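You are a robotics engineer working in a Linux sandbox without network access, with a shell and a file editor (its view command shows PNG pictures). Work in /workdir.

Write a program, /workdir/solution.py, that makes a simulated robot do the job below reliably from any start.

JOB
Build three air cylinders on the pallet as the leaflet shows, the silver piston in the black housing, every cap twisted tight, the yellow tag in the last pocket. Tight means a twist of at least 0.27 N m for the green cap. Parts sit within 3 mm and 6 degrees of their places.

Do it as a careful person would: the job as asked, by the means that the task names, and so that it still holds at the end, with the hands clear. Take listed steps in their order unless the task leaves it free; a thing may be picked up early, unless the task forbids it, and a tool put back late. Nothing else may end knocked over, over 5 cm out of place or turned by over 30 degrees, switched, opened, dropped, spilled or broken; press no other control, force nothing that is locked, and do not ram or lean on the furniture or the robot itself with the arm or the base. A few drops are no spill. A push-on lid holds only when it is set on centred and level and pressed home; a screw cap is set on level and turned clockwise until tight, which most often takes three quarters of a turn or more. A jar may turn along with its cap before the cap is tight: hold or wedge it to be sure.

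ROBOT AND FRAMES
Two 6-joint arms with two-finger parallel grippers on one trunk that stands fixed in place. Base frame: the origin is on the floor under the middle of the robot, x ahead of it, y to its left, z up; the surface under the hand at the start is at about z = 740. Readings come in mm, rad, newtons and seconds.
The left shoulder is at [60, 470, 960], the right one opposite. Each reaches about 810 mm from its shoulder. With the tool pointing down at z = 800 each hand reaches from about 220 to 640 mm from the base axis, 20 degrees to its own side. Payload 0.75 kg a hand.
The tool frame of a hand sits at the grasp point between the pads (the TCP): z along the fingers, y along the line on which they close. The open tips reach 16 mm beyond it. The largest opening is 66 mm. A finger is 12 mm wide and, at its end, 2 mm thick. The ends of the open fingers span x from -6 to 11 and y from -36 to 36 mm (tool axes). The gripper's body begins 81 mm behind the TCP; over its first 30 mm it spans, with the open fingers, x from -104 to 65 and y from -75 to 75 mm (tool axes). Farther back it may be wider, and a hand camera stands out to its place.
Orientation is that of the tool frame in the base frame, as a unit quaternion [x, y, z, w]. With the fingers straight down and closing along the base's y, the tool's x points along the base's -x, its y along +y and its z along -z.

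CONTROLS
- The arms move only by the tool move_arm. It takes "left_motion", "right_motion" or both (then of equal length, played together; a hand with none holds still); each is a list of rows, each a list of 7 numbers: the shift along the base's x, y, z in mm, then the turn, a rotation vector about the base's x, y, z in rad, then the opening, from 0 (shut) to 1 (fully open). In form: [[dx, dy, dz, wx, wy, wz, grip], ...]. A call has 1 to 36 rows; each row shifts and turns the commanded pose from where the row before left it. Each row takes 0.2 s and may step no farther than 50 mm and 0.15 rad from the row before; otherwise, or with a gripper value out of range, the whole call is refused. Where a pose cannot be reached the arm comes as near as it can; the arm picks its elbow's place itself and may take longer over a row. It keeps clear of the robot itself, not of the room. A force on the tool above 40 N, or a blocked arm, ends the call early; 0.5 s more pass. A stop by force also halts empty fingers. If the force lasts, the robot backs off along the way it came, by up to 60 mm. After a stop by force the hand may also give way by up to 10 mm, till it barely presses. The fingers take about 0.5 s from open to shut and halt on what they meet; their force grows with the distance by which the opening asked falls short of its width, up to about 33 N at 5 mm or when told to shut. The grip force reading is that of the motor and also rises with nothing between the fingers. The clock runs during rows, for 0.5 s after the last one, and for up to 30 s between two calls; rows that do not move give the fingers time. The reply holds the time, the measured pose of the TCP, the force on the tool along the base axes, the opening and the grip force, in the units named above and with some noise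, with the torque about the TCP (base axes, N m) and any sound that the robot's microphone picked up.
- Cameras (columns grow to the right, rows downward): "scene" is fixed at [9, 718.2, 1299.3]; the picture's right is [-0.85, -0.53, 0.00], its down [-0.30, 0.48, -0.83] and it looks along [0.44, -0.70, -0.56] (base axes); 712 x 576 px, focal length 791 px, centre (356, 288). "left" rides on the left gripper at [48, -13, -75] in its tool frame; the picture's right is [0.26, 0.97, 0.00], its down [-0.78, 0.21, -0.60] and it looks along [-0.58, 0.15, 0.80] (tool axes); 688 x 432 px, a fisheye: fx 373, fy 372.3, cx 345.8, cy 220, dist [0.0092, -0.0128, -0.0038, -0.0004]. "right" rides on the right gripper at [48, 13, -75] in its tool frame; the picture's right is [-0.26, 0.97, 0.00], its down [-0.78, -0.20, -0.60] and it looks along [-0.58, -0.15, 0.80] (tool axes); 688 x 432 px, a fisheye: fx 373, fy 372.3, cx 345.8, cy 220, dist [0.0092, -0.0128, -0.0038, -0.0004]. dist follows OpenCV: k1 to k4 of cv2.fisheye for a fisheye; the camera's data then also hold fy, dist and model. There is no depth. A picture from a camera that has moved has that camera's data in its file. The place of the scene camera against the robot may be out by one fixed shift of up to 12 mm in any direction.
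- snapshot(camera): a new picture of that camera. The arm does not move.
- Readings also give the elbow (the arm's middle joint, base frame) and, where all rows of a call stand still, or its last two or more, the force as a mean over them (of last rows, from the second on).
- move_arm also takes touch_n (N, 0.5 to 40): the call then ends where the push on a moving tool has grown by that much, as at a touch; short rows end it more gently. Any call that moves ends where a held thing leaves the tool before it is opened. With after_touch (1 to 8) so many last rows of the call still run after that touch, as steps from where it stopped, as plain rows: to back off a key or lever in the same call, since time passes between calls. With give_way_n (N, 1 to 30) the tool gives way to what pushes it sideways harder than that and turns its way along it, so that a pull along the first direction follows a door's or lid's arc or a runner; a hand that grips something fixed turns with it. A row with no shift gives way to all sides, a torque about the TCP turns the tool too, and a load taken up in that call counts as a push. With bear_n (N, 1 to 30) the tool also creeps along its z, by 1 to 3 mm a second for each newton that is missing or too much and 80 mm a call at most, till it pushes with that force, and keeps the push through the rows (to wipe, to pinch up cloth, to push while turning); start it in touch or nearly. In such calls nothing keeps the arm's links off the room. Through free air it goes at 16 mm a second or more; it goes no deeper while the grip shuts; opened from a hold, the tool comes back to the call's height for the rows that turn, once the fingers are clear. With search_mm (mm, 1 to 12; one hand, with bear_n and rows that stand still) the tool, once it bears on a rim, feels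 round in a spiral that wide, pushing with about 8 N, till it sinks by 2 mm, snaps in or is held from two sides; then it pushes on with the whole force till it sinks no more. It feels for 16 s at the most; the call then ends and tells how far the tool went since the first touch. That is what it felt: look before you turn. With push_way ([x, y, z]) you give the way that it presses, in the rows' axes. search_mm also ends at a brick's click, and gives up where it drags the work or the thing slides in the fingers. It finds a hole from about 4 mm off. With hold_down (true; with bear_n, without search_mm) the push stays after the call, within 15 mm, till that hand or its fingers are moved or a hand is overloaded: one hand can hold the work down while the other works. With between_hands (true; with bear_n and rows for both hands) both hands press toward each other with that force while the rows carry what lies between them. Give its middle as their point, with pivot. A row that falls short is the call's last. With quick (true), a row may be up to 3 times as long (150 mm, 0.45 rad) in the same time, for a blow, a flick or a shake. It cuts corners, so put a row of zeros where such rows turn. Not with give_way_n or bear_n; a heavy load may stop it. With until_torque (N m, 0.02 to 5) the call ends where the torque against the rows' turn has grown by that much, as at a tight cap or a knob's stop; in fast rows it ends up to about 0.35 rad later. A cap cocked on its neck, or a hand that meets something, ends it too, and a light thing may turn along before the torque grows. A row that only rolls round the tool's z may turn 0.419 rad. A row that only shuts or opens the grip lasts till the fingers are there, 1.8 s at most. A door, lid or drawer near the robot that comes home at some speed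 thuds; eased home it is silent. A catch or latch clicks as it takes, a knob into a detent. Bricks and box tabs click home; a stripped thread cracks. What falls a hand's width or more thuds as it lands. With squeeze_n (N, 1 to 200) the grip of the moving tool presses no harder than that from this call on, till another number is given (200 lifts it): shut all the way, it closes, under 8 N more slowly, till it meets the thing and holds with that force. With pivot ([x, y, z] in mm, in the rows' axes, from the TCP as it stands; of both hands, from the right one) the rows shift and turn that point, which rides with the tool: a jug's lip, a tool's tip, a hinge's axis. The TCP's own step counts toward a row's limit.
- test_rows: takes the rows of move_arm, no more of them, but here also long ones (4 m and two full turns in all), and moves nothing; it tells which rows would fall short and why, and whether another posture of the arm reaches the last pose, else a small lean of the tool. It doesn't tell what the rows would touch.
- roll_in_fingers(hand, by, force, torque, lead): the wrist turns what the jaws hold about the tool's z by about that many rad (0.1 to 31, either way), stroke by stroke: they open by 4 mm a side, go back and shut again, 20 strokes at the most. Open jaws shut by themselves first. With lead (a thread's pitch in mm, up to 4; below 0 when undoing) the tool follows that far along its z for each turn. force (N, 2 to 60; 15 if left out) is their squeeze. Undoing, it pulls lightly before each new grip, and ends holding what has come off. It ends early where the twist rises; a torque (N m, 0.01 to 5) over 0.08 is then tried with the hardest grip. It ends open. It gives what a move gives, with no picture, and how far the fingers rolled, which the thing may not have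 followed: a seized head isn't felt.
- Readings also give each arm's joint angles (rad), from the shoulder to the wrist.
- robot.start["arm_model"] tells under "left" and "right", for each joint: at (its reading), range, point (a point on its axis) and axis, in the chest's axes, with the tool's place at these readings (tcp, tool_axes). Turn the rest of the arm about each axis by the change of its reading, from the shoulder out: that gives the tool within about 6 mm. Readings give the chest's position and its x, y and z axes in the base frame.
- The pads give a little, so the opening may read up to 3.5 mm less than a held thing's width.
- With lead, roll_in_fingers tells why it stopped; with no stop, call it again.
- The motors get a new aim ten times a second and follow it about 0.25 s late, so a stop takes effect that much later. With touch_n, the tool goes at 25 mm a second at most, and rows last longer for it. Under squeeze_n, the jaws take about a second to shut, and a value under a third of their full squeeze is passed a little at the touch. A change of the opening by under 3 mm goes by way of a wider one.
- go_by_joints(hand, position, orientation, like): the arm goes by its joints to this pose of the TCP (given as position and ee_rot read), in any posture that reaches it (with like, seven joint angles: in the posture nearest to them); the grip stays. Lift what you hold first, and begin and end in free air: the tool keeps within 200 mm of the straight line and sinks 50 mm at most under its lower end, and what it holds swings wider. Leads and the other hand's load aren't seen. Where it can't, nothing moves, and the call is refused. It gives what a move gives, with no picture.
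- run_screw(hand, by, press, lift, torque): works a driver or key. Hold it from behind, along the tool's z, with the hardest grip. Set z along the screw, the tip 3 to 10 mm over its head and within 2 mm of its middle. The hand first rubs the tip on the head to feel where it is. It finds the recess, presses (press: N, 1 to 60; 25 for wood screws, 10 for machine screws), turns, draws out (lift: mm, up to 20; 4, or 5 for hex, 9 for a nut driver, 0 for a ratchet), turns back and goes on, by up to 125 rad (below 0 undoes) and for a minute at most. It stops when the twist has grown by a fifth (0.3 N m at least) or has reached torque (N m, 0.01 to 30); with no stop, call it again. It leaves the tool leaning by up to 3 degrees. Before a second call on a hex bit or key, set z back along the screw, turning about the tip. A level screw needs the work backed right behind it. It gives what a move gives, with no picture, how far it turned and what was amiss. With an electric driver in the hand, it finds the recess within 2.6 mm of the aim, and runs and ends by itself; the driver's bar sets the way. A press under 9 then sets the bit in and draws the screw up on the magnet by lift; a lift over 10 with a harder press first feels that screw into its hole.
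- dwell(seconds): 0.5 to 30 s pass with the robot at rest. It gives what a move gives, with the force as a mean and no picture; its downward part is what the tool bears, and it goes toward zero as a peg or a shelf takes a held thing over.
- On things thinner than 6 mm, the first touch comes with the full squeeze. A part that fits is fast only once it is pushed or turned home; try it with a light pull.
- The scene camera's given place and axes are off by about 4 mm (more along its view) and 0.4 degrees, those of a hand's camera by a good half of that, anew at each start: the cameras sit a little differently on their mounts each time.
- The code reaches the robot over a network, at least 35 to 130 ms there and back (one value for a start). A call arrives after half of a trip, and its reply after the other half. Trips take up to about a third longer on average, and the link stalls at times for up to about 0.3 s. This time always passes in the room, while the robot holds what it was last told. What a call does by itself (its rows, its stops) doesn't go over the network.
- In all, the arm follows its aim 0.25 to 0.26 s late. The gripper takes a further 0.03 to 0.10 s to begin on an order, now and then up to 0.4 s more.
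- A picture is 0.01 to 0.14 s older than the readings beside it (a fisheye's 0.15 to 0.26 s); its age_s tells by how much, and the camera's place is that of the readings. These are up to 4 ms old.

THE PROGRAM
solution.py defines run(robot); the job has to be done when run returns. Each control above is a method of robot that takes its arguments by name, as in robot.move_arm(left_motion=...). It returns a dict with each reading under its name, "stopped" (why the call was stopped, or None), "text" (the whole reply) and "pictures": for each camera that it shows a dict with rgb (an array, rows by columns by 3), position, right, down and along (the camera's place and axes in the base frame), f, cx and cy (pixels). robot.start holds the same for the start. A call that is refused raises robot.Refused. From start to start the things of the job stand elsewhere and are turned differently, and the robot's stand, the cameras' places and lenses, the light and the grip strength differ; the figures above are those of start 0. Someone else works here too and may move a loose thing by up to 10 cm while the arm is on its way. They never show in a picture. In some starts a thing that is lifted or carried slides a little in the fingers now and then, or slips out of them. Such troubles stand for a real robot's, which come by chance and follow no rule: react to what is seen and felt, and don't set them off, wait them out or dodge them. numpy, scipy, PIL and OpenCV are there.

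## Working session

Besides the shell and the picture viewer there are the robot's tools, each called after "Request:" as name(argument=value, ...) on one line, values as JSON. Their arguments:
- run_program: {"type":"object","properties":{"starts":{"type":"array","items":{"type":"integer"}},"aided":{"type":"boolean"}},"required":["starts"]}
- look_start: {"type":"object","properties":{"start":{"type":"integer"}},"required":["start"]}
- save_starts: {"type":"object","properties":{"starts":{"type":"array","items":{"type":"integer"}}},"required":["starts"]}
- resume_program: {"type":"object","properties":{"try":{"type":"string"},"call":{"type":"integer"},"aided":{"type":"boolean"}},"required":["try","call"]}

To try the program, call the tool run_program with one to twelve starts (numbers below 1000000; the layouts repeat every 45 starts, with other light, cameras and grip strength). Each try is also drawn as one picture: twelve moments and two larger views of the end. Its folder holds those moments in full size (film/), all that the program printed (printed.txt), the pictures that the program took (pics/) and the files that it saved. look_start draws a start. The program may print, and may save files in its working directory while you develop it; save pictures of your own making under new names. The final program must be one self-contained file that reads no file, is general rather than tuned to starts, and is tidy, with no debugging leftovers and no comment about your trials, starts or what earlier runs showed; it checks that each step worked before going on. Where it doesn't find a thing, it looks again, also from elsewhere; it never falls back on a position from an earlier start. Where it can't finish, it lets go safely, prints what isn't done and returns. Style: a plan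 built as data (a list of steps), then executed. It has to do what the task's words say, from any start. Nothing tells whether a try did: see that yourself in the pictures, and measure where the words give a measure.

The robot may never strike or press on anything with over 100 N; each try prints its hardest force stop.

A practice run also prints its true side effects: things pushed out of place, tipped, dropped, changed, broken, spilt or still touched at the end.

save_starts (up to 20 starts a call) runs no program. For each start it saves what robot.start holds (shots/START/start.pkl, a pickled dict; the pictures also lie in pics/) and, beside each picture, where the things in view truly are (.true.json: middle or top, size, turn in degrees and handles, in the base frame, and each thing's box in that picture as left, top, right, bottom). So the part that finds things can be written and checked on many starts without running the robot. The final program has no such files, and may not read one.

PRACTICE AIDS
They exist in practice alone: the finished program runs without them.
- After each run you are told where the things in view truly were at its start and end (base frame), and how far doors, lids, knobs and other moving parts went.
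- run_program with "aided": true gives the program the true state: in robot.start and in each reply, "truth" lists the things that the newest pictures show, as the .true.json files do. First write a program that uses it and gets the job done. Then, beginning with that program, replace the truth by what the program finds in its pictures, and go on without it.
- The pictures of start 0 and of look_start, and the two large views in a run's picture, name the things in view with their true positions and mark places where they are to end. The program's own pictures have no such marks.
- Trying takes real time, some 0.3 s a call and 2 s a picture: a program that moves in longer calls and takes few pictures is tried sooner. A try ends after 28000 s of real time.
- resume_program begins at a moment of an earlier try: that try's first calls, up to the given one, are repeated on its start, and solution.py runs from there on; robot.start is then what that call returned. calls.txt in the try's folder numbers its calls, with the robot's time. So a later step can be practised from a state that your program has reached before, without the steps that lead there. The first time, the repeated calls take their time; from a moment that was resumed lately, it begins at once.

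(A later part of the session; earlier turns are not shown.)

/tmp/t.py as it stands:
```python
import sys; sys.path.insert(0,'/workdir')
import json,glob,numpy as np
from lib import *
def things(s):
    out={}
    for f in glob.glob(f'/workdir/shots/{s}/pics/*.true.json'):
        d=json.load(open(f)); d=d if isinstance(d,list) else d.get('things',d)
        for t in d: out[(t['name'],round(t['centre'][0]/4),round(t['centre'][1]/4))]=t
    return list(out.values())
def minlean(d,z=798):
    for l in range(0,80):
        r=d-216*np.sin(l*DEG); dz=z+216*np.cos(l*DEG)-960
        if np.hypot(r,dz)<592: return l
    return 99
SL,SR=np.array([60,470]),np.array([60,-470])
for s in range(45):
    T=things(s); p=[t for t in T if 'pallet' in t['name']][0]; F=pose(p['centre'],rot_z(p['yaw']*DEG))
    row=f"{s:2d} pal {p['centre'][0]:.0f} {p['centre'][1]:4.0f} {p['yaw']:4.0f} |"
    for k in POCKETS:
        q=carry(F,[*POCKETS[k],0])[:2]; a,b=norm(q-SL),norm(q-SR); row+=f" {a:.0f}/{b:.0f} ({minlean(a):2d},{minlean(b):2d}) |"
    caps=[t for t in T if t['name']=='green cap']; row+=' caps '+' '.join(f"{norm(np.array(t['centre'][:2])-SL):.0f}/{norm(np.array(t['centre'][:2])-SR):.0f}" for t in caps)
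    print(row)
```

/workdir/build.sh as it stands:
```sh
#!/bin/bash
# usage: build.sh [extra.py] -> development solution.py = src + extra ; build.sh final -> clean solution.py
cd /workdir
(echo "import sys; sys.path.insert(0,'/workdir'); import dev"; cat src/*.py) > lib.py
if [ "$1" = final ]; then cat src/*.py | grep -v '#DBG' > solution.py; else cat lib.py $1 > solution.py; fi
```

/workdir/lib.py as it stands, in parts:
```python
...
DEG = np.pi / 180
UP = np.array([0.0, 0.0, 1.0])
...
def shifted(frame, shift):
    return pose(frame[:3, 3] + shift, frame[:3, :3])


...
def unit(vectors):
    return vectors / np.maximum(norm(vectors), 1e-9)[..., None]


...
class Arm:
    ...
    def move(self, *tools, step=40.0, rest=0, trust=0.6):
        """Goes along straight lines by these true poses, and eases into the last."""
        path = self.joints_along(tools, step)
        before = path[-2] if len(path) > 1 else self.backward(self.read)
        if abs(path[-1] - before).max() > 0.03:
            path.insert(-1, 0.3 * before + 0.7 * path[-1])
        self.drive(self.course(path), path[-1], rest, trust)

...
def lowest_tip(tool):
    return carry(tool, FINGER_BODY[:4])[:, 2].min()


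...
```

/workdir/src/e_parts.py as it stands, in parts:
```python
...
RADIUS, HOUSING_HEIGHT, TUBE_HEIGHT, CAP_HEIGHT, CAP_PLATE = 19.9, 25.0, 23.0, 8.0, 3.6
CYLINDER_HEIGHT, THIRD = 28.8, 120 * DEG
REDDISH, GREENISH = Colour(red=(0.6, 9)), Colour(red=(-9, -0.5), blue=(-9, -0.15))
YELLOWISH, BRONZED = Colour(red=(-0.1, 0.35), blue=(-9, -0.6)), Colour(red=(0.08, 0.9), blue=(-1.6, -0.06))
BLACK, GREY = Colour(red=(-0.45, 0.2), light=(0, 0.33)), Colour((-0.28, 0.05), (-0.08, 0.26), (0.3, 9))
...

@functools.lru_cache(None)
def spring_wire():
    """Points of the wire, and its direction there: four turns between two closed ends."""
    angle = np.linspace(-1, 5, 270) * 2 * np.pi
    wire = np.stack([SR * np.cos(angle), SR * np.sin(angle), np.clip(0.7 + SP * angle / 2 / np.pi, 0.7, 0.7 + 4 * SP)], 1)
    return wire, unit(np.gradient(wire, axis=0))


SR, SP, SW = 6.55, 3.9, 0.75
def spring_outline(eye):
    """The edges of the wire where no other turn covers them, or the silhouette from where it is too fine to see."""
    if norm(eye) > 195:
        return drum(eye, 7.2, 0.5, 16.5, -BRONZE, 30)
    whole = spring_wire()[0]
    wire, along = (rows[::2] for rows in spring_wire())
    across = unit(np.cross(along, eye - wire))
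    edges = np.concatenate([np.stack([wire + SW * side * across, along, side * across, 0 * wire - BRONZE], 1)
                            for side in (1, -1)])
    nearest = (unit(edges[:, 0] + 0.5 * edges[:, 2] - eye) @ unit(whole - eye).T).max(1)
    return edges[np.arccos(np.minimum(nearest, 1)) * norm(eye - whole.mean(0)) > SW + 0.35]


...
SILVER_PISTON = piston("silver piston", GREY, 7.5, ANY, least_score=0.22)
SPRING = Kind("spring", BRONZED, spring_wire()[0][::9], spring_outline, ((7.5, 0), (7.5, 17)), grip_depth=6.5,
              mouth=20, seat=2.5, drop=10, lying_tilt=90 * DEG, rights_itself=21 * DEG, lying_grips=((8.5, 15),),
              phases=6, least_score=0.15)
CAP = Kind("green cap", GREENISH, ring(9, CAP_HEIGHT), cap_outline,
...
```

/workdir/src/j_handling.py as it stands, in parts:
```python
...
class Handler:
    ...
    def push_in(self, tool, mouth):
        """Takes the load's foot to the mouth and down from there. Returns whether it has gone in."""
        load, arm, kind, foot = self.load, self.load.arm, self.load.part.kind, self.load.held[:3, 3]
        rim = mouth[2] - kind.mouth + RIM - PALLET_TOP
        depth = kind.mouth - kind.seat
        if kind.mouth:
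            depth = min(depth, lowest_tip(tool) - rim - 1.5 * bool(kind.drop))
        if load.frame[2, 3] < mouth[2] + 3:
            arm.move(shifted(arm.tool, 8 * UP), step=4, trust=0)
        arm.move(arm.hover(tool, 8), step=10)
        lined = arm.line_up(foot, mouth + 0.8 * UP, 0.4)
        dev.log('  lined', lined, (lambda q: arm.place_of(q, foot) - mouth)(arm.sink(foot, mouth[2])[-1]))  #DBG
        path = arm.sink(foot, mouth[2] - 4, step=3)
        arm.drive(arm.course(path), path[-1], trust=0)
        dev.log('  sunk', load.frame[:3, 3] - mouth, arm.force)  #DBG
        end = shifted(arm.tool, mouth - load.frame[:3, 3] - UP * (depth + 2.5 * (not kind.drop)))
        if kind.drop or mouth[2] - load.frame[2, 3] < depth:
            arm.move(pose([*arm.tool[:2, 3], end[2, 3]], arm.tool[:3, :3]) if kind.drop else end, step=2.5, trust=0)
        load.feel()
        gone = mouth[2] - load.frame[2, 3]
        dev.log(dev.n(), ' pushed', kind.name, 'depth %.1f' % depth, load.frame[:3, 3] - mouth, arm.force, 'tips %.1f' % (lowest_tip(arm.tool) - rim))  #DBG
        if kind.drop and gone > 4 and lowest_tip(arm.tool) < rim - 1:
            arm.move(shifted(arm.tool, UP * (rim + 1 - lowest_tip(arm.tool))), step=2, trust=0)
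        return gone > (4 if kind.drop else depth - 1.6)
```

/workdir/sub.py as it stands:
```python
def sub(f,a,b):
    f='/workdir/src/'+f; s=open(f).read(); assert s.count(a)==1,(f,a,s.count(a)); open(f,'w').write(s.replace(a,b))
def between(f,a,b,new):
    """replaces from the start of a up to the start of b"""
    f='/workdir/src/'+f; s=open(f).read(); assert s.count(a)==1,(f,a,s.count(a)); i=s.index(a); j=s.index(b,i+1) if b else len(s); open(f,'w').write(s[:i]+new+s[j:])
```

```bash
cd /workdir && cat src/k_twist.py src/l_job.py; cat lg.sh sub.py rp.py off.py t2.py
```

```text
# ---------------------------------------------------------------------------- tightening a cap

MEETING = np.array([340.0, 50.0, 900.0])  # where one hand holds a cylinder's foot for the other, y to its own side
SIDE_GRIP = np.array([TIP[0], 0.0, 11.0])
SIDE_GRIP_HEIGHT, RIM_GRIP_DEPTH = 6.0, 2.6


class Twister:
    """Tightens the cap of a lifted cylinder: the other hand holds the housing, which would turn along in its pocket."""

    def __init__(self, handler, housing):
        self.handler, self.bench, self.housing = handler, handler.bench, housing
        self.load, self.arm, self.helper = handler.load, handler.load.arm, handler.load.arm.other

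    def present(self):
        """Holds the cylinder out in the middle, the hand leaning away from the helper's side."""
        foot = MEETING * [1, self.arm.side, 1]
        lean = heading_and_lean(self.arm.tool)[1]
        headings = self.arm.bearing(foot) + np.arange(-45, 46, 15) * DEG
        tools = [self.load.upright_at(foot, pose(foot, tool_axes(heading, lean))) for heading in headings]
        self.carrying = min(tools, key=lambda tool: self.arm.strain(tool) + tool[1, 2] * self.arm.side)
        self.bench.travel(self.arm, self.carrying)
        self.load.see(self.bench.look(self.arm))

    def hold_housing(self):
        helper, axes = self.helper, tool_axes(self.arm.side * 97 * DEG, 90 * DEG)
        frame = self.load.frame

        def tool(back):
            return pose(carry(frame, UP * SIDE_GRIP_HEIGHT) - axes @ (SIDE_GRIP + [0, 0, back]), axes)

        helper.want_opening(62)
        self.bench.travel(helper, tool(80), rest=0, alone=False)
        for back, doubt, reaches in ((50, 5, (22, 15, 10, 6, 4, 3)), (25, 1.5, (8, 5, 3, 2.5))):
            helper.move(tool(back), step=10, rest=1)
            fit = refit(self.bench.look(helper), self.housing, frame, doubt, doubt, 0.015, reaches)
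            dev.log(dev.n(), ' side', fit.matched, fit.shown, twist_between(frame, fit.frame) * [1, 1, 1, 57, 57, 57])  #DBG
            if fit.share < 0.4:
                raise Setback(f"the {helper.name} hand does not make out the housing")
            frame = fit.frame
        helper.move(tool(0), step=7)
        target = carry(tool(0), SIDE_GRIP)
        dev.log(dev.n(), ' side error', carry(helper.tool, SIDE_GRIP) - target)  #DBG
        helper.line_up(SIDE_GRIP, target, 1.2, by=ELBOW, tries=4)
        helper.relax()
        dev.log(dev.n(), ' side error', carry(helper.tool, SIDE_GRIP) - target)  #DBG
        helper.set_opening(0)
        Load(helper, self.load.part, frame, self.load.width).feel()

    def see_cylinder(self, frame, doubt):
        view = self.bench.look(self.arm)
        fit = refit(view, CYLINDER, frame, doubt, doubt, 0.01, (12, 8, 5, 3, 2.5))
        dev.log(dev.n(), ' cylinder', fit.matched, fit.shown, twist_between(frame, fit.frame) * [1, 1, 1, 57, 57, 57], dev.near(fit.frame[:3, 3], 40))  #DBG
        if fit.share < 0.5:
            raise Setback("the cap is not to be seen")
        return fit.frame

    def take_again(self, axes, depth, tolerance):
        """Lets go of the cylinder that the helper holds, and takes it anew by these axes, this far under its top."""
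        arm, frame = self.arm, self.load.frame
        point = pinch_point(heading_and_lean(axes)[1])
        arm.relax()
        arm.set_opening(52)
        arm.move(shifted(arm.tool, UP * (frame[2, 3] + CYLINDER_HEIGHT + 7 - lowest_tip(arm.tool))), step=5)
        arm.move(pose(carry(frame, UP * (CYLINDER_HEIGHT + 10)) - axes @ point, axes), rest=1)
        frame = self.see_cylinder(frame, 2.5)
        target = carry(frame, UP * (CYLINDER_HEIGHT - depth))
        arm.move(pose(target - axes @ point, axes), step=4)
        for _ in range(3):
            arm.line_up(point, target, 0.7 * tolerance, by=ELBOW, tries=5)
            arm.relax()
            frame = self.see_cylinder(frame, 1.0)
            target = carry(frame, UP * (CYLINDER_HEIGHT - depth))
            dev.log(dev.n(), ' regrip error', carry(arm.tool, point) - target)  #DBG
            if abs(carry(arm.tool, point) - target).max() < tolerance:
                break
        arm.set_opening(0)
        self.load.held = inverse(arm.tool) @ frame
        self.load.held[1, 3] -= carry(inverse(arm.tool), target)[1]
        self.load.feel()

    def twist(self):
        arm, axis = self.arm, pose(TIP)
        for k in range(dev.STEPS):
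            arm.send([arm.command @ axis @ pose([0, 0, 0], rot_z(5 * DEG)) @ inverse(axis)])
            lag = (arm.backward(arm.command) - arm.backward(arm.read))[5]
            dev.log(dev.n(), 'h %.1f tau %.2f lag %.3f' % (heading_and_lean(arm.read)[0] / DEG, arm.moment @ arm.read[:3, 2], lag), 'pinch %.2f' % ((arm.moment - np.cross(arm.read[:3, :3] @ TIP / 1000, arm.force)) @ arm.read[:3, 2]), 'helper', self.helper.moment, arm.force, self.helper.force, arm.opening, dev.sound())  #DBG
            if k % 4 == 3: dev.peek(arm); dev.log('    ', dev.near(self.load.frame[:3, 3], 40))  #DBG
            if abs(lag) > dev.LAG: break

    def release_housing(self):
        self.helper.relax()
        self.helper.set_opening(62)
        self.helper.move(self.helper.tool @ pose([0, 0, -80]), step=10)
        self.bench.park(self.helper)

    def tighten(self):
        self.present()
        self.hold_housing()
        frame = self.load.frame
        axes = tool_axes(self.arm.bearing(frame[:3, 3]) + 60 * DEG, 0)
        self.take_again(turn(np.cross(UP, frame[:3, 2])) @ axes, RIM_GRIP_DEPTH, 1.0)
        self.twist()
        self.take_again(self.carrying[:3, :3], CYLINDER.grip_depth - 1, 2.0)
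        self.release_housing()


# ---------------------------------------------------------------------------- the job

@dataclass(frozen=True)
class Step:
    action: str
    kind: Kind
    pocket: str

    def __str__(self):
        return f"{self.action} the {self.kind.name} ({self.pocket} pocket)"


CYLINDERS = {"back left": (RED_HOUSING, BLACK_PISTON, SPRING),
             "back right": (BLACK_HOUSING, SILVER_PISTON, SPRING),
             "front right": (SILVER_HOUSING, BLACK_PISTON, SPRING)}
PLAN = ([Step("fit", kinds[layer], pocket) for layer in range(3) for pocket, kinds in CYLINDERS.items()]
        + [Step(action, CAP, pocket) for pocket in CYLINDERS for action in ("fit", "tighten")]
        + [Step("fit", TAG, "front left")])
TRIES = 5


class Builder:
    """Carries out the steps of the plan and checks each."""

    def __init__(self, robot):
        self.bench = Bench(robot, [step.kind for step in PLAN if step.action == "fit"])
        self.handler = Handler(self.bench)

    def choose(self, kind, pocket):
        """The planner for that loose part of this kind which is the easiest to fit."""
        parts = sorted((part for part in self.bench.loose if part.kind is kind), key=lambda part: -part.score)
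        planners = [Planner(self.bench, part, pocket) for part in parts[:self.bench.wanted.count(kind)]]
        return min(planners, key=lambda planner: planner.next_move(detours=False).cost, default=None)

    def fit(self, kind, pocket):
        bench, handler = self.bench, self.handler
        planner = self.choose(kind, pocket)
        for _ in range(6):
            move = planner and handler.approach(planner)
            if move is None:
                bench.look_again(kind, planner and planner.part)
                planner = self.choose(kind, pocket)
                continue
            handler.pick(planner.part, move.pick)
            if move.spot is None:
                bench.loose.remove(planner.part)
                self.check(handler.insert(move.put, pocket), kind, pocket)
                bench.wanted.remove(kind)
                bench.filled[pocket].append(kind)
                return
            handler.set_down(move.put, move.spot)
            planner = Planner(bench, planner.part, pocket)
        raise Setback(f"the {kind.name} does not come within reach")

    def tighten(self, _, pocket):
        bench, handler = self.bench, self.handler
        inside, bench.filled[pocket] = bench.filled[pocket], []
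        cylinder = Part(CYLINDER, pose(bench.pocket(pocket) - POCKET_DEPTH * UP), PALLET_TOP - POCKET_DEPTH)
        move = handler.approach(Planner(bench, cylinder, pocket))
        if move is None:
            raise Setback("the cylinder is not in its pocket")
        handler.pick(cylinder, move.pick)
        Twister(handler, inside[0]).tighten()
        self.check(handler.insert(move.put, pocket), CYLINDER, pocket)
        bench.filled[pocket] = inside

    def check(self, arm, kind, pocket):
        """Looks whether the part that has just been let go sits in its place."""
        bench = self.bench
        view = bench.look(arm)
        bare = copy.copy(view)
        bare.hide(bench.pocket(pocket) + np.r_[ring(RADIUS, 0), ring(RADIUS, kind.seat + kind.height)], 3)
        bench.calibration.loosen_pallet(0.5, 0.3 * DEG)
        seen = bench.see_pallet(bare)
        view.camera = bare.camera
        outer = (bench.filled[pocket] + [kind])[0] if kind is not CAP else CAP
        expected = pose(bench.pocket(pocket) + outer.seat * UP)
        fit = refit(view, outer, expected, 1.5, 1.5, 0.04, (9, 6, 4, 3, 2.5))
        dev.log(dev.n(), ' check', kind.name, seen and (seen.matched, seen.shown), fit.matched, fit.shown, twist_between(expected, fit.frame) * [1, 1, 1, 57, 57, 57], dev.near(expected[:3, 3], 35))  #DBG
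        dev.keep('check', view, kind=kind.name, outer=outer.name, expected=expected, frame=fit.frame)  #DBG
        if outer.name.endswith("housing"):
            yaw, clear = turn_of_marks(view, fit.frame, 16.3, HOUSING_HEIGHT, 11)
            dev.log('  ledges %.0f %.2f' % (yaw / DEG, clear))  #DBG
            bench.ledges[pocket] = yaw - yaw_of(bench.pallet)

    def carry_out(self, step):
        dev.log('=====', step, dev.clock())  #DBG
        getattr(self, step.action)(step.kind, step.pocket)


def run(robot):
    robot = dev.start(robot)  #DBG
    builder = Builder(robot)
    try:
        builder.bench.survey()
        for step in PLAN:
            builder.carry_out(step)
    except Setback as reason:
        print("not done:", reason)
        dev.log('GAVE UP', reason)  #DBG
        return
    for arm in builder.bench.arms:
        builder.bench.park(arm)
    dev.log('done', dev.clock())  #DBG
#!/bin/bash
# lg.sh run pattern [lines]: the log from the first line that matches
awk -v p="$2" '$0~p{f=1} f' runs/$1/log.txt | sed -e 's/array(//g; s/np.float64//g; s/  */ /g; s/\[ /[/g; s/ \]/]/g; s/bronze //g' | cut -c1-${W:-170} | head -${3:-1000}
def sub(f,a,b):
    f='/workdir/src/'+f; s=open(f).read(); assert s.count(a)==1,(f,a,s.count(a)); open(f,'w').write(s.replace(a,b))
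def between(f,a,b,new):
    """replaces from the start of a up to the start of b"""
    f='/workdir/src/'+f; s=open(f).read(); assert s.count(a)==1,(f,a,s.count(a)); i=s.index(a); j=s.index(b,i+1) if b else len(s); open(f,'w').write(s[:i]+new+s[j:])
"""rp.py: replays a recorded try offline through the current program; hooks get called on the way"""
import lib, dev, sys, numpy as np
from lib import *
from mont import *
def replay(run,upto=10**6,quiet=True):
    out=[]
    dev.log=(lambda *a: None) if quiet else print
    def start(robot): dev.R=dev.Rec(None,(run,upto),save=False); return dev.R
    dev.start=start
    try: lib.run(None)
    except dev.End: pass
def draw(v,kind,frame,r=45,k=4,im=None,c=None,colour=(0,255,0)):
    c=v.project(kind.middle(frame)).astype(int) if c is None else c
    im=crop(v.rgb[...,::-1].copy(),*c,r,k,1.15,0.75) if im is None else im
    for p in projected_outline(v,kind.outline(carry(inverse(frame),v.eye)),frame)[1]:
        cv2.circle(im,tuple(np.int32(((p-c+r+0.5)*k-0.5)*16)),14,colour,-1,cv2.LINE_AA,4)
    return im
import pickle,glob
KIND={k.name:k for k in(RED_HOUSING,BLACK_HOUSING,SILVER_HOUSING,BLACK_PISTON,SILVER_PISTON,CAP,SPRING,TAG,CYLINDER)}
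def kept(pattern,tag=None,kind=None):
    for f in sorted(glob.glob(f'/workdir/runs/{pattern}/kept.pkl')):
        fh=open(f,'rb')
        while True:
            try: t,n,d,k,truth=pickle.load(fh)
            except EOFError: break
            if (tag and t not in tag) or (kind and k.get('kind') not in kind): continue
            rgb=cv2.imdecode(d['rgb'],1); c=d['camera']
            v=View(dict(rgb=rgb,right=c[:3,0],down=c[:3,1],along=c[:3,2],position=c[:3,3],f=d['focal'][0],fy=d['focal'][1],cx=d['centre'][0],cy=d['centre'][1],dist=d['dist']))
            v.free=np.unpackbits(d['free']).reshape(rgb.shape[:2]).astype(bool); v.tool=d['tool']; v.n=n; v.run=f.split('/')[-2]; v.tag=t; v.truth=truth; v.k=k
            yield v
"""offline helpers: views of a recorded run"""
from lib import *; import dev; from mont import *
np.set_printoptions(precision=2,suppress=True,linewidth=200)
class Fake:
    def __init__(s,start): s.start=start
    def snapshot(s,camera): return s.next
def load(run,upto=10**6):
    R=dev.records(run)[:upto]; rb=Fake(dev.unpack(R[0][2])); L,Rt=Arm(rb,'left'),Arm(rb,'right'); L.other,Rt.other=Rt,L; A={'left':L,'right':Rt}; views=[]; T=[]
    def add(ts):
        for t in ts:
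            if not any(o['name']==t['name'] and np.linalg.norm(np.subtract(o['centre'],t['centre']))<4 for o in T): T.append(t)
    add(rb.start.get('truth',[]))
    for n,(name,k,r) in enumerate(R):
        if 'left_position' in r: L.take_reading(r); Rt.take_reading(r)
        if name=='snapshot':
            add(r.get('truth',[]))
            if k['camera']!='scene': rb.next=dev.unpack(r); v=A[k['camera']].look(); v.n=n; v.truth=r.get('truth'); views.append(v)
    return L,Rt,views,T
import os,pickle,glob
def calibrated(run,log=False):
    L,R,V,T=load(run); n=10 if run>'028' else 8; cal=Calibration([L,R])
    for a in(L,R): a.find_fingers([v for v in V[:n] if v.arm is a])
    for v in V[n:]: v.arm.place(v); v.arm.hide_fingers(v)
    f='v/cal_%s.pkl'%run
    if os.path.exists(f) and not log:
        cams,cal.state=pickle.load(open(f,'rb'))
        for v,c in zip(V,cams): v.camera=c
        return cal,V,T
    cal.set_pallet(spot_pallet(V[:n],18)[1],15,5*DEG); rims=pallet_outline(POCKETS)[:160]; out=[]
    for v in (V[n:n+4] if n==10 else V[:n]):
        cal.follow(v); s,st=spot_pallet([v],4,cal.pallet); fit=cal.learn(v,rims,start=st) if s>1.5 else None; out.append(fit and fit.matched)
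    for v in V: v.arm.place(v)
    a,b=print_on_label(V[:n+4],cal.pallet),print_on_label(V[:n+4],cal.pallet@pose([0,0,0],rot_z(np.pi)))
    if b>a: cal.state[2]+=np.pi
    for v in V[:n]: cal.follow(v); fit=cal.learn(v,pallet_outline(POCKETS)); out.append(fit and fit.matched)
    for k in cal.slots.values(): cal.state[k[12:]]=0
    for arm in(L,R): arm.errors=cal.errors(arm,cal.state)
    for v in V: v.arm.place(v)
    p=[t for t in T if 'pallet' in t['name']][0]
    if log: print(run,'%.2f %.2f'%(a,b),cal.state[:2]-p['centre'][:2],'%.1f'%wrap(cal.state[2]/DEG-p['yaw'],360),out)
    pickle.dump(([v.camera for v in V],cal.state),open(f,'wb'))
    return cal,V,T
RUNS=[r[5:] for r in sorted(glob.glob('runs/028*'))]
def target_of(v):
    tip=carry(v.camera@inverse(v.arm.mount),TIP)
    c=[t for t in v.truth if t['name'].split()[-1] in('piston','spring','housing','tag','cap')]
    return min(c,key=lambda t:norm(tip[:2]-t['centre'][:2]))
KINDS={k.name:k for k in(RED_HOUSING,BLACK_HOUSING,SILVER_HOUSING,BLACK_PISTON,SILVER_PISTON,CAP)}; KINDS['bronze spring']=SPRING; KINDS['yellow data tag']=TAG
def closeups():
    for run in RUNS:
        cal,V,T=calibrated(run)
        for v in V[14:]:
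            t=target_of(v); c=np.array(t['centre'],float)
            if v.shows(v.project(c),25): yield run,v,t,c,KINDS[t['name']],(761 if 'cap' in t['name'] else 754 if c[2]>758 else 740)
def draw(v,kind,frame,r=45,k=4):
    c=v.project(kind.middle(frame)).astype(int); im=crop(v.rgb[...,::-1].copy(),*c,r,k)
    for p in projected_outline(v,kind.outline(carry(inverse(frame),v.eye)),frame)[1]:
        cv2.circle(im,tuple(np.int32(((p-c+r+0.5)*k-0.5)*16)),12,(0,255,0),-1,cv2.LINE_AA,4)
    return im
ALL=[RED_HOUSING,BLACK_HOUSING,SILVER_HOUSING,BLACK_PISTON,BLACK_PISTON,SILVER_PISTON,SPRING,SPRING,SPRING,CAP,CAP,CAP,TAG]
def bench_of(run):
    f='v/bench_%s.pkl'%run
    cal,V,T=calibrated(run); b=Bench(cal.arms[0].robot,ALL); b.calibration=cal; b.arms=cal.arms; views=V[:14]
    if os.path.exists(f): b.leaflet,b.holders,b.cloth=pickle.load(open(f,'rb'))
    else: b.leaflet=find_leaflet(views,b.pallet)
    for v in views: v.hide(carry(b.leaflet,box_corners((-320,320),(0,297),(0,1))),2)
    if not os.path.exists(f): b.holders,b.cloth=find_holders(views),find_cloth(views); pickle.dump((b.leaflet,b.holders,b.cloth),open(f,'wb'))
    return b,V,T
from off import *
import time,sys
PL=[(RED_HOUSING,'back left'),(BLACK_HOUSING,'back right'),(SILVER_HOUSING,'front right'),(BLACK_PISTON,'back left'),(SILVER_PISTON,'back right'),(BLACK_PISTON,'front right')]+[(k,p) for k in(SPRING,CAP) for p in('back left','back right','front right')]+[(TAG,'front left')]
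def hl(t): return '%d/%d'%tuple(np.round(np.array(heading_and_lean(t))/DEG))
for run in RUNS[int(sys.argv[1])::2]:
    b,V,T=bench_of(run); views=V[:14]; f='v/loose_%s.pkl'%run
    if os.path.exists(f): b.loose=[Part([k for k in ALL if k.name==n][0],*r) for n,*r in pickle.load(open(f,'rb'))]
    else:
        for kind in sorted(set(b.wanted), key=lambda kind: (-kind.radius, -kind.least_score, kind.name)):
            b.loose += b.search(views, kind, b.wanted.count(kind) + 5)[:b.wanted.count(kind) + 1]
        pickle.dump([(p.kind.name,p.frame,p.level,p.score) for p in b.loose],open(f,'wb'))
    b.loose=[p for p in b.loose if min(norm(p.middle-t['centre']) for t in T if KINDS.get(t['name']) is p.kind)<12]
    b.area = ConvexHull([part.middle[:2] for part in b.loose]+ list(carry(b.pallet, ring(100, 0))[:, :2])).equations
    b.ledges={p:0.3 for p in POCKETS}; t0=time.time(); out=[]
    for kind,pocket in PL:
        pl=min((Planner(b,p,pocket) for p in b.loose if p.kind is kind),key=lambda p:p.next_move(False).cost); p=pl.part
        for leg in range(4):
            m=pl.next_move()
            if m.cost==np.inf: out.append('%s NONE %s'%(kind.name,p.middle)); break
            if m.cost>5 or m.spot is not None: out.append('%s%s %.1f(%.1f+%.1f) %s %s>%s%s'%(kind.name,'' if p.upright else '(L)',m.cost,m.pick.cost,m.put.cost,m.pick.arm.name[0],hl(m.pick.tool),hl(m.put.tool),'' if m.spot is None else m.spot[:2]))
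            if m.spot is None: break
            fr=m.put.tool@inverse(m.pick.tool)@p.frame
            p.frame=kind.resting(np.eye(3),m.spot,TABLE) if kind.off_upright(fr)<45*DEG else fr; p.level=TABLE; pl=Planner(b,p,pocket)
        b.loose.remove(p); b.filled[pocket].append(kind)
    print(run[4:],'%.0fs'%(time.time()-t0),'; '.join(out),flush=True)
```

```bash
cd /workdir && cat t3.py; ls runs | tail -12; cat t.py | head -40
```

```text
from rp import *
import time
dev.log=lambda *a:0; dev.near=lambda *a:0; dev.keep=lambda *a,**k:0
S=[]
for v in kept('032*',['sight','held'],['spring']):
    if v.n in(240,264) or 360<v.n: continue
    f=v.k['frame']; t0=time.time()
    if v.tag=='sight':
        p=Part(SPRING,f,v.k['level'],0); Handler(None).sight(v,p); f=p.frame; print(v.n,'score %.2f'%p.score,'%.1fs'%(time.time()-t0))
    S.append((v,f))
for sr,sp,sw in itertools.product((6.4,6.55,6.7),(3.8,3.9,4.0),(0.55,0.65,0.75)):
    lib.SR,lib.SP,lib.SW=sr,sp,sw; lib.spring_wire.cache_clear()
    F=[refit(v,SPRING,f,1.2,.2,.025,(8,5,3,2.5)) for v,f in S]
    print(sr,sp,sw,'%.3f'%np.mean([f.share for f in F]),[f'{f.matched}/{f.shown}' for f in F] if sp==3.9 else '')
028_start38
028_start4
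028_start42
028_start43
028_start5
029_start11
029_start2
030_start11
031_start11
032_start11
032_start2
032_start6
from off import *
import time,sys
for run in RUNS[int(sys.argv[1])::2]:
    b,V,T=bench_of(run); t0=time.time(); views=V[:14]
    for kind in sorted(set(b.wanted), key=lambda kind: (-kind.radius, -kind.least_score, kind.name)):
        b.loose += b.search(views, kind, b.wanted.count(kind) + 5)[:b.wanted.count(kind) + 1]
    out=[]; t1=time.time()
    for p in b.loose:
        o=min([t for t in T if KINDS.get(t['name']) is p.kind],key=lambda t:norm(p.middle-t['centre'])); d=norm(p.middle-o['centre'])
        if d>8 or (o['tilt']<45)!=p.upright or p.kind in(SILVER_PISTON,) or p.score<0.3: out.append('%s %.2f d%.0f%s'%(p.kind.name,p.score,d,' TILT' if (o['tilt']<45)!=p.upright else ''))
    print(run[4:],len(b.loose),'%.0fs'%(t1-t0),out)
    out=[]
    for v in V[14:]:
        t=target_of(v); c=np.array(t['centre'],float); k=KINDS[t['name']]
        if not v.shows(v.project(c),25): continue
        P=b.search([v],k,3,Block(c,0,30)); p=P and P[0]
        if not p: out.append('NONE '+k.name)
        elif norm(p.middle-c)>7 or (t['tilt']<45)!=p.upright or p.score<k.least_score+.15: out.append('%s %.2f d%.0f%s n%d'%(k.name,p.score,norm(p.middle-c),' TILT' if (t['tilt']<45)!=p.upright else '',v.n))
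        if p and (k is CAP or 'housing' in k.name):
            f=fit_outline([v],k.outline,p.frame,spread(2,2,1.5,.005,.005,.01),(3,2.5,2)).frame
            a,cl=turn_of_marks(v,f,*((15,8,4) if k is CAP else (16.3,25,11))); out.append('%s%.0f/%.1f'%(k.name[0],wrap(a/DEG-t['yaw']-20,120),cl))
    print('    close %.0fs'%(time.time()-t1),*out)
```

```bash
cd /workdir && sed -i 's/itertools.product((6.4,6.55,6.7),(3.8,3.9,4.0),(0.55,0.65,0.75))/itertools.product((6.7,6.8,6.9),(3.9,),(0.6,0.7))/' t3.py && ./build.sh && python t3.py 2>&1 | tail -8
```

```text
314 score 0.68 0.9s
340 score 0.75 1.2s
6.7 3.9 0.6 0.802 ['63/65', '64/68', '59/65', '15/26', '105/115', '49/84', '106/115', '35/46', '27/42']
6.7 3.9 0.7 0.790 ['60/66', '58/65', '62/65', '16/26', '88/101', '40/82', '125/132', '32/46', '28/38']
6.8 3.9 0.6 0.814 ['65/68', '61/66', '56/63', '17/26', '102/113', '44/79', '120/123', '36/42', '25/41']
6.8 3.9 0.7 0.767 ['52/67', '57/65', '58/65', '15/24', '86/105', '40/81', '130/132', '33/44', '28/41']
6.9 3.9 0.6 0.789 ['51/66', '58/66', '55/64', '20/26', '97/116', '49/85', '117/127', '36/42', '26/41']
6.9 3.9 0.7 0.718 ['43/66', '54/66', '54/64', '15/25', '79/108', '39/78', '110/125', '34/43', '26/40']
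```

```bash
cd /workdir && python - <<'E'
from sub import *
between('e_parts.py','@functools.lru_cache(None)\ndef spring_wire','def spring_outline','''@functools.lru_cache(None)
def spring_wire():
    """Points of the wire, and its direction there: four turns between two closed ends."""
    turns = np.linspace(-1, 5, 270)
    wire = np.stack([COIL_RADIUS * np.cos(2 * np.pi * turns), COIL_RADIUS * np.sin(2 * np.pi * turns),
                     0.7 + COIL_PITCH * np.clip(turns, 0, 4)], 1)
    return wire, unit(np.gradient(wire, axis=0))


''')
sub('e_parts.py','wire + SW * side','wire + WIRE_RADIUS * side')
sub('e_parts.py','> SW + 0.35]','> WIRE_RADIUS + 0.35]')
sub('e_parts.py','CYLINDER_HEIGHT, THIRD = 28.8, 120 * DEG\n','CYLINDER_HEIGHT, THIRD = 28.8, 120 * DEG\nCOIL_RADIUS, COIL_PITCH, WIRE_RADIUS = 6.75, 3.9, 0.62\n')
sub('e_parts.py','phases=6, least_score=0.15','phases=6, least_score=0.2')
sub('e_parts.py','((7.5, 0), (7.5, 17)), grip_depth=6.5','((7.5, 0), (7.5, 17)), grip_depth=6')
sub('j_handling.py',"depth = min(depth, lowest_tip(tool) - rim - 1.5 * bool(kind.drop))","depth = min(depth, lowest_tip(tool) - rim + 0.5 * bool(kind.drop), 9)")
sub('j_handling.py',"""        if kind.drop and gone > 4 and lowest_tip(arm.tool) < rim - 1:
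            arm.move(shifted(arm.tool, UP * (rim + 1 - lowest_tip(arm.tool))), step=2, trust=0)
        return gone > (4 if kind.drop else depth - 1.6)""","""        if kind.drop and gone > 3.5 and lowest_tip(arm.tool) < rim - 1:
            arm.move(shifted(arm.tool, UP * (rim + 1 - lowest_tip(arm.tool))), step=2, trust=0)
        return gone > (3.5 if kind.drop else depth - 1.6)""")
E
./build.sh; cat exp26.py | head -80
```

```text
import sys; sys.path.insert(0,'/workdir')
import dev; from dev import log
REPLAY=('017_start11',71)
red=lambda eye: housing_outline(eye,10.5,np.array([1.,0,0]),-RED)
def run(robot):
    robot=dev.Rec(robot,REPLAY); L,R=Arm(robot,'left'),Arm(robot,'right'); cal=Calibration([L,R]); L.other,R.other=R,L
    T={}
    for t in robot.start['truth']: T.setdefault(t['name'],[]).append(t)
    pal=T['assembly pallet'][0]; cal.set_pallet(pose(pal['centre'],rot_z(pal['yaw']*DEG)),1,0.01)
    free=list(POCKETS)
    def at(arm,p,lean,dh=0):
        return pose(np.array(p,float)-tool_axes(arm.bearing(p)+dh*DEG,lean*DEG)@TIP,tool_axes(arm.bearing(p)+dh*DEG,lean*DEG))
    def look(arm,learn=True):
        cal.follow(arm); v=arm.look(); arm.hide_fingers(v)
        if learn:
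            f=cal.learn(arm,v,pallet_outline(free)); log(robot.n,'look',arm.name,f and (f.matched,f.shown),cal.state[:3],arm.errors[:6]/DEG,arm.errors[6:9])
        return v
    def state(arm,what=''): log(robot.n,what,arm.name,'tip',carry(arm.tool,TIP),'hl',np.array(heading_and_lean(arm.tool))/DEG,'w',arm.opening,robot.last[arm.name+'_finger_force'],'F',arm.force,'M',arm.moment,robot.last['stopped'])
    def go(arm,*t,**k):
        arm.move(*t,**k); e=twist_between(t[-1],arm.tool); log(robot.n,'go',e[:3],e[3:]/DEG)
    def truth(*names):
        for t in robot.truth:
            if any(n in t['name'] for n in names) and (abs(t['centre'][2]-790)<25 or 'pallet' in t['name']): log('   truth',t['name'],t['centre'],t.get('yaw'),t.get('tilt'),t['foot_top_z'])
    for a in(L,R): go(a,at(a,[280,330*a.side,980],0),rest=1)
    c=cal.pallet[:3,3]
    for a in(R,L):
        vs=[a.look()]; go(a,at(a,c+[-40,30*a.side,130],10),rest=1); vs.append(a.look()); log(a.find_fingers(vs),a.mount[:3,3])
        look(a)
        for d,l,dh in(([-60,10*a.side,80],15,35*a.side),([-20,50*a.side,70],5,-30*a.side)):
            go(a,at(a,c+d,l,dh),rest=1); look(a)
        if a is R: go(a,at(a,[380,-260,900],10))
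    def up(arm): return shifted(arm.tool,[0,0,max(0,880-arm.tool[2,3])])
    def lower(arm,point,z,**k):
        path=arm.sink(point,z); arm.drive(arm.course(path),path[-1],**k)
    def pick(arm,p,lean,opening,dh=0,fit=None,**k):
        t=at(arm,p,lean,dh); arm.grip=opening/66
        go(arm,up(arm),shifted(t,[0,0,100]),shifted(t,[0,0,35]),rest=1); v=look(arm)
        if fit: p=fit(v); t=at(arm,p,lean,dh)
        go(arm,arm.hover(t,12)); n=robot.n; ok=arm.line_up(TIP,np.array(p,float),0.7); log('line up',ok,robot.n-n)
        lower(arm,TIP,p[2]); log('pick error',carry(arm.tool,TIP)-p); look(arm,False)
        arm.set_opening(0,**k); state(arm,'shut'); g=arm.tool
        go(arm,shifted(arm.tool,[0,0,15]),shifted(t,[0,0,70]),step=15,rest=1); state(arm,'lifted'); look(arm,False)
        return g
    def insert(arm,held,goal,depth,lean,dh=0,refit=None,press=3):
        # goal: pose of the part's foot at first contact
        def tool(): 
            ax=tool_axes(arm.bearing(goal[:3,3])+dh*DEG,lean*DEG); z=ax@held[:3,2]; ax=turn(np.cross(z,UP))@ax
            return pose(goal[:3,3]-ax@held[:3,3],ax)
        go(arm,shifted(tool(),[0,0,60]),shifted(tool(),[0,0,25]),rest=1); v=look(arm,False)
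        if refit: held,goal=refit(v,held,goal)
        go(arm,arm.hover(tool(),6),step=8); n=robot.n; ok=arm.line_up(held[:3,3],goal[:3,3],0.4); log('line up',ok,robot.n-n)
        look(arm,False)
        path=arm.sink(held[:3,3],goal[2,3]-1.5); 
        last=arm.forward(path[-1]); path+=[arm.backward(x) for x in stretch(last,shifted(last,[0,0,1.5-depth-press]),3)]
        arm.send(arm.course(path)); state(arm,'down'); log('foot',carry(arm.tool,held[:3,3])-goal[:3,3]); look(arm,False); look(L if arm is R else R,False)
        return held,goal
    def release(arm,opening):
        arm.set_opening(opening); state(arm,'open'); go(arm,shifted(arm.tool,[0,0,35]),step=10,rest=1); v=look(arm,False); look(L if arm is R else R,False); return v
    def show(what,f): log(what,f.frame[:3,3],'tilt %.1f'%(tilt_of(f.frame)/DEG),f.matched,f.shown)
    pk=lambda: carry(cal.pallet,[*POCKETS['back left'],0]); log('pocket',pk())
    K=dev.ticket('cap17'); log('TICKET',K)
    H=pose([*T['red housing'][0]['centre'][:2],740])
    def moved(v):
        t=[t for t in robot.truth if t['name']=='red housing']
        if t: H[:2,3]=t[0]['centre'][:2]
        return [*H[:2,3],753]
    g=pick(L,[*H[:2,3],753],10,60,fit=moved)
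    def refit(outline,target=None,L=L):
        def f(v,held,goal):
            a=fit_outline([v],outline,L.tool@held,spread(1.5,1.5,0.7,.02,.02,.001),(8,5,3,2.5)); show('held',a); log(' moved',a.frame[:3,3]-(L.tool@held)[:3,3])
            if target is None:
                v.hide(carry(a.frame,np.r_[circle(21,0,ANY,count=8)[:,0],circle(21,25,ANY,count=8)[:,0]]),3); h=inverse(L.tool)@a.frame
                log(cal.learn(L,v,pallet_outline(free))); return h,pose(pk())
            return inverse(L.tool)@a.frame,goal
        return f
    insert(L,inverse(g)@H,pose(pk()),4,10,refit=refit(red)); truth('red'); v=release(L,55); truth('red','pallet'); free.remove('back left')
    def housing(v):
        f=fit_outline([v],red,pose(pk()-[0,0,4]),spread(1,1,.3,.002,.002,.001),(6,4,3,2.5)); show('housing',f); return f.frame
    H=housing(v); hy=[t for t in robot.truth if t['name']=='red housing'][0]['yaw']
    C=pose([*T['green cap'][0]['centre'][:2],761]); cy=T['green cap'][0]['yaw']
```

Request:
run_program(starts=[11,2], aided=true)

```text
start 11: the program ran to its end; ended at 85 s after 36 calls; force stops 0; side effects: none; picture: runs/033_start11/film.png
truly, at the start (base frame, mm): assembly pallet middle [430.0, 10.0, 757.0], turned -90.0 degrees; red housing middle [329.0, -8.0, 752.0], turned 13.0 degrees; black piston middle [387.0, -200.0, 750.0], turned 124.0 degrees; bronze spring middle [541.0, 112.0, 748.0], turned 105.0 degrees; black housing middle [229.0, -65.0, 752.0], turned -88.0 degrees; silver piston middle [456.0, -130.0, 764.0], turned 48.0 degrees; bronze spring middle [562.0, -35.0, 748.0], turned 103.0 degrees; silver housing middle [265.0, 58.0, 752.0], turned -74.0 degrees; black piston middle [525.0, -48.0, 750.0], turned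 -96.0 degrees; bronze spring middle [306.0, 112.0, 748.0], turned 174.0 degrees; yellow data tag middle [253.0, 171.0, 749.0], turned -92.0 degrees; green cap middle [329.0, 176.0, 765.0], turned -86.0 degrees; green cap middle [401.0, 181.0, 765.0], turned -86.0 degrees; green cap middle [473.0, 187.0, 765.0], turned -86.0 degrees; cap holder middle [401.0, 181.0, 752.0], turned -86.0 degrees; red t-shirt middle [483.0, 368.0, 764.0]
truly, at the end (base frame, mm): assembly pallet middle [430.0, 10.0, 757.0], turned -90.0 degrees; red housing middle [262.0, 7.0, 752.0], turned 14.0 degrees; black piston middle [387.0, -200.0, 750.0], turned 124.0 degrees; bronze spring middle [541.0, 112.0, 748.0], turned 105.0 degrees; black housing middle [229.0, -65.0, 752.0], turned -88.0 degrees; silver piston middle [456.0, -130.0, 764.0], turned 48.0 degrees; bronze spring middle [562.0, -35.0, 748.0], turned 103.0 degrees; silver housing middle [265.0, 58.0, 752.0], turned -74.0 degrees; black piston middle [525.0, -48.0, 750.0], turned -96.0 degrees; bronze spring middle [306.0, 112.0, 748.0], turned 174.0 degrees; yellow data tag middle [253.0, 171.0, 749.0], turned -92.0 degrees; green cap middle [329.0, 176.0, 765.0], turned -86.0 degrees; green cap middle [401.0, 181.0, 765.0], turned -86.0 degrees; green cap middle [473.0, 187.0, 765.0], turned -86.0 degrees; piston holder middle [406.0, -139.0, 750.0], turned -92.0 degrees; cap holder middle [401.0, 181.0, 752.0], turned -86.0 degrees
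not done: the red housing is no longer under the hand

start 2: the program ran to its end; ended at 708 s after 461 calls; force stops 0; side effects: ac cap2 is still touched; picture: runs/033_start2/film.png
truly, at the start (base frame, mm): assembly pallet middle [425.0, 19.0, 757.0], turned -18.0 degrees; red housing middle [264.0, 2.0, 752.0], turned -120.0 degrees; black piston middle [277.0, -186.0, 750.0], turned 125.0 degrees; bronze spring middle [305.0, -137.0, 762.0], turned -84.0 degrees; black housing middle [243.0, -71.0, 752.0], turned -82.0 degrees; silver piston middle [324.0, -106.0, 750.0], turned 20.0 degrees; bronze spring middle [457.0, -198.0, 748.0], turned -18.0 degrees; silver housing middle [409.0, 240.0, 752.0], turned 172.0 degrees; black piston middle [266.0, 108.0, 750.0], turned -23.0 degrees; bronze spring middle [273.0, 69.0, 748.0], turned 26.0 degrees; yellow data tag middle [204.0, 130.0, 749.0], turned -96.0 degrees; green cap middle [323.0, 158.0, 765.0], turned -91.0 degrees; green cap middle [395.0, 157.0, 765.0], turned -91.0 degrees; green cap middle [467.0, 155.0, 765.0], turned -91.0 degrees; piston holder middle [340.0, -145.0, 750.0], turned -90.0 degrees; cap holder middle [395.0, 157.0, 752.0], turned -91.0 degrees
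truly, at the end (base frame, mm): assembly pallet middle [427.0, 17.0, 757.0], turned -19.0 degrees; red housing middle [383.0, 69.0, 783.0], turned -121.0 degrees; black piston middle [472.0, -36.0, 784.0], turned -44.0 degrees; bronze spring middle [474.0, -37.0, 786.0], turned 9.0 degrees; black housing middle [496.0, 30.0, 783.0], turned -8.0 degrees; silver piston middle [496.0, 30.0, 784.0], turned 16.0 degrees; bronze spring middle [496.0, 29.0, 786.0], turned -83.0 degrees; silver housing middle [471.0, -36.0, 783.0], turned 51.0 degrees; black piston middle [383.0, 68.0, 784.0], turned -24.0 degrees; bronze spring middle [382.0, 69.0, 786.0], turned 35.0 degrees; yellow data tag middle [204.0, 130.0, 749.0], turned -96.0 degrees; green cap middle [323.0, 158.0, 765.0], turned -91.0 degrees; green cap middle [383.0, 69.0, 796.0], turned 175.0 degrees; green cap middle [496.0, 31.0, 800.0], turned 179.0 degrees; cap holder middle [395.0, 157.0, 752.0], turned -91.0 degrees; leaflet middle [687.0, 52.0, 873.0], turned -95.0 degrees
not done: the green cap does not go in
```

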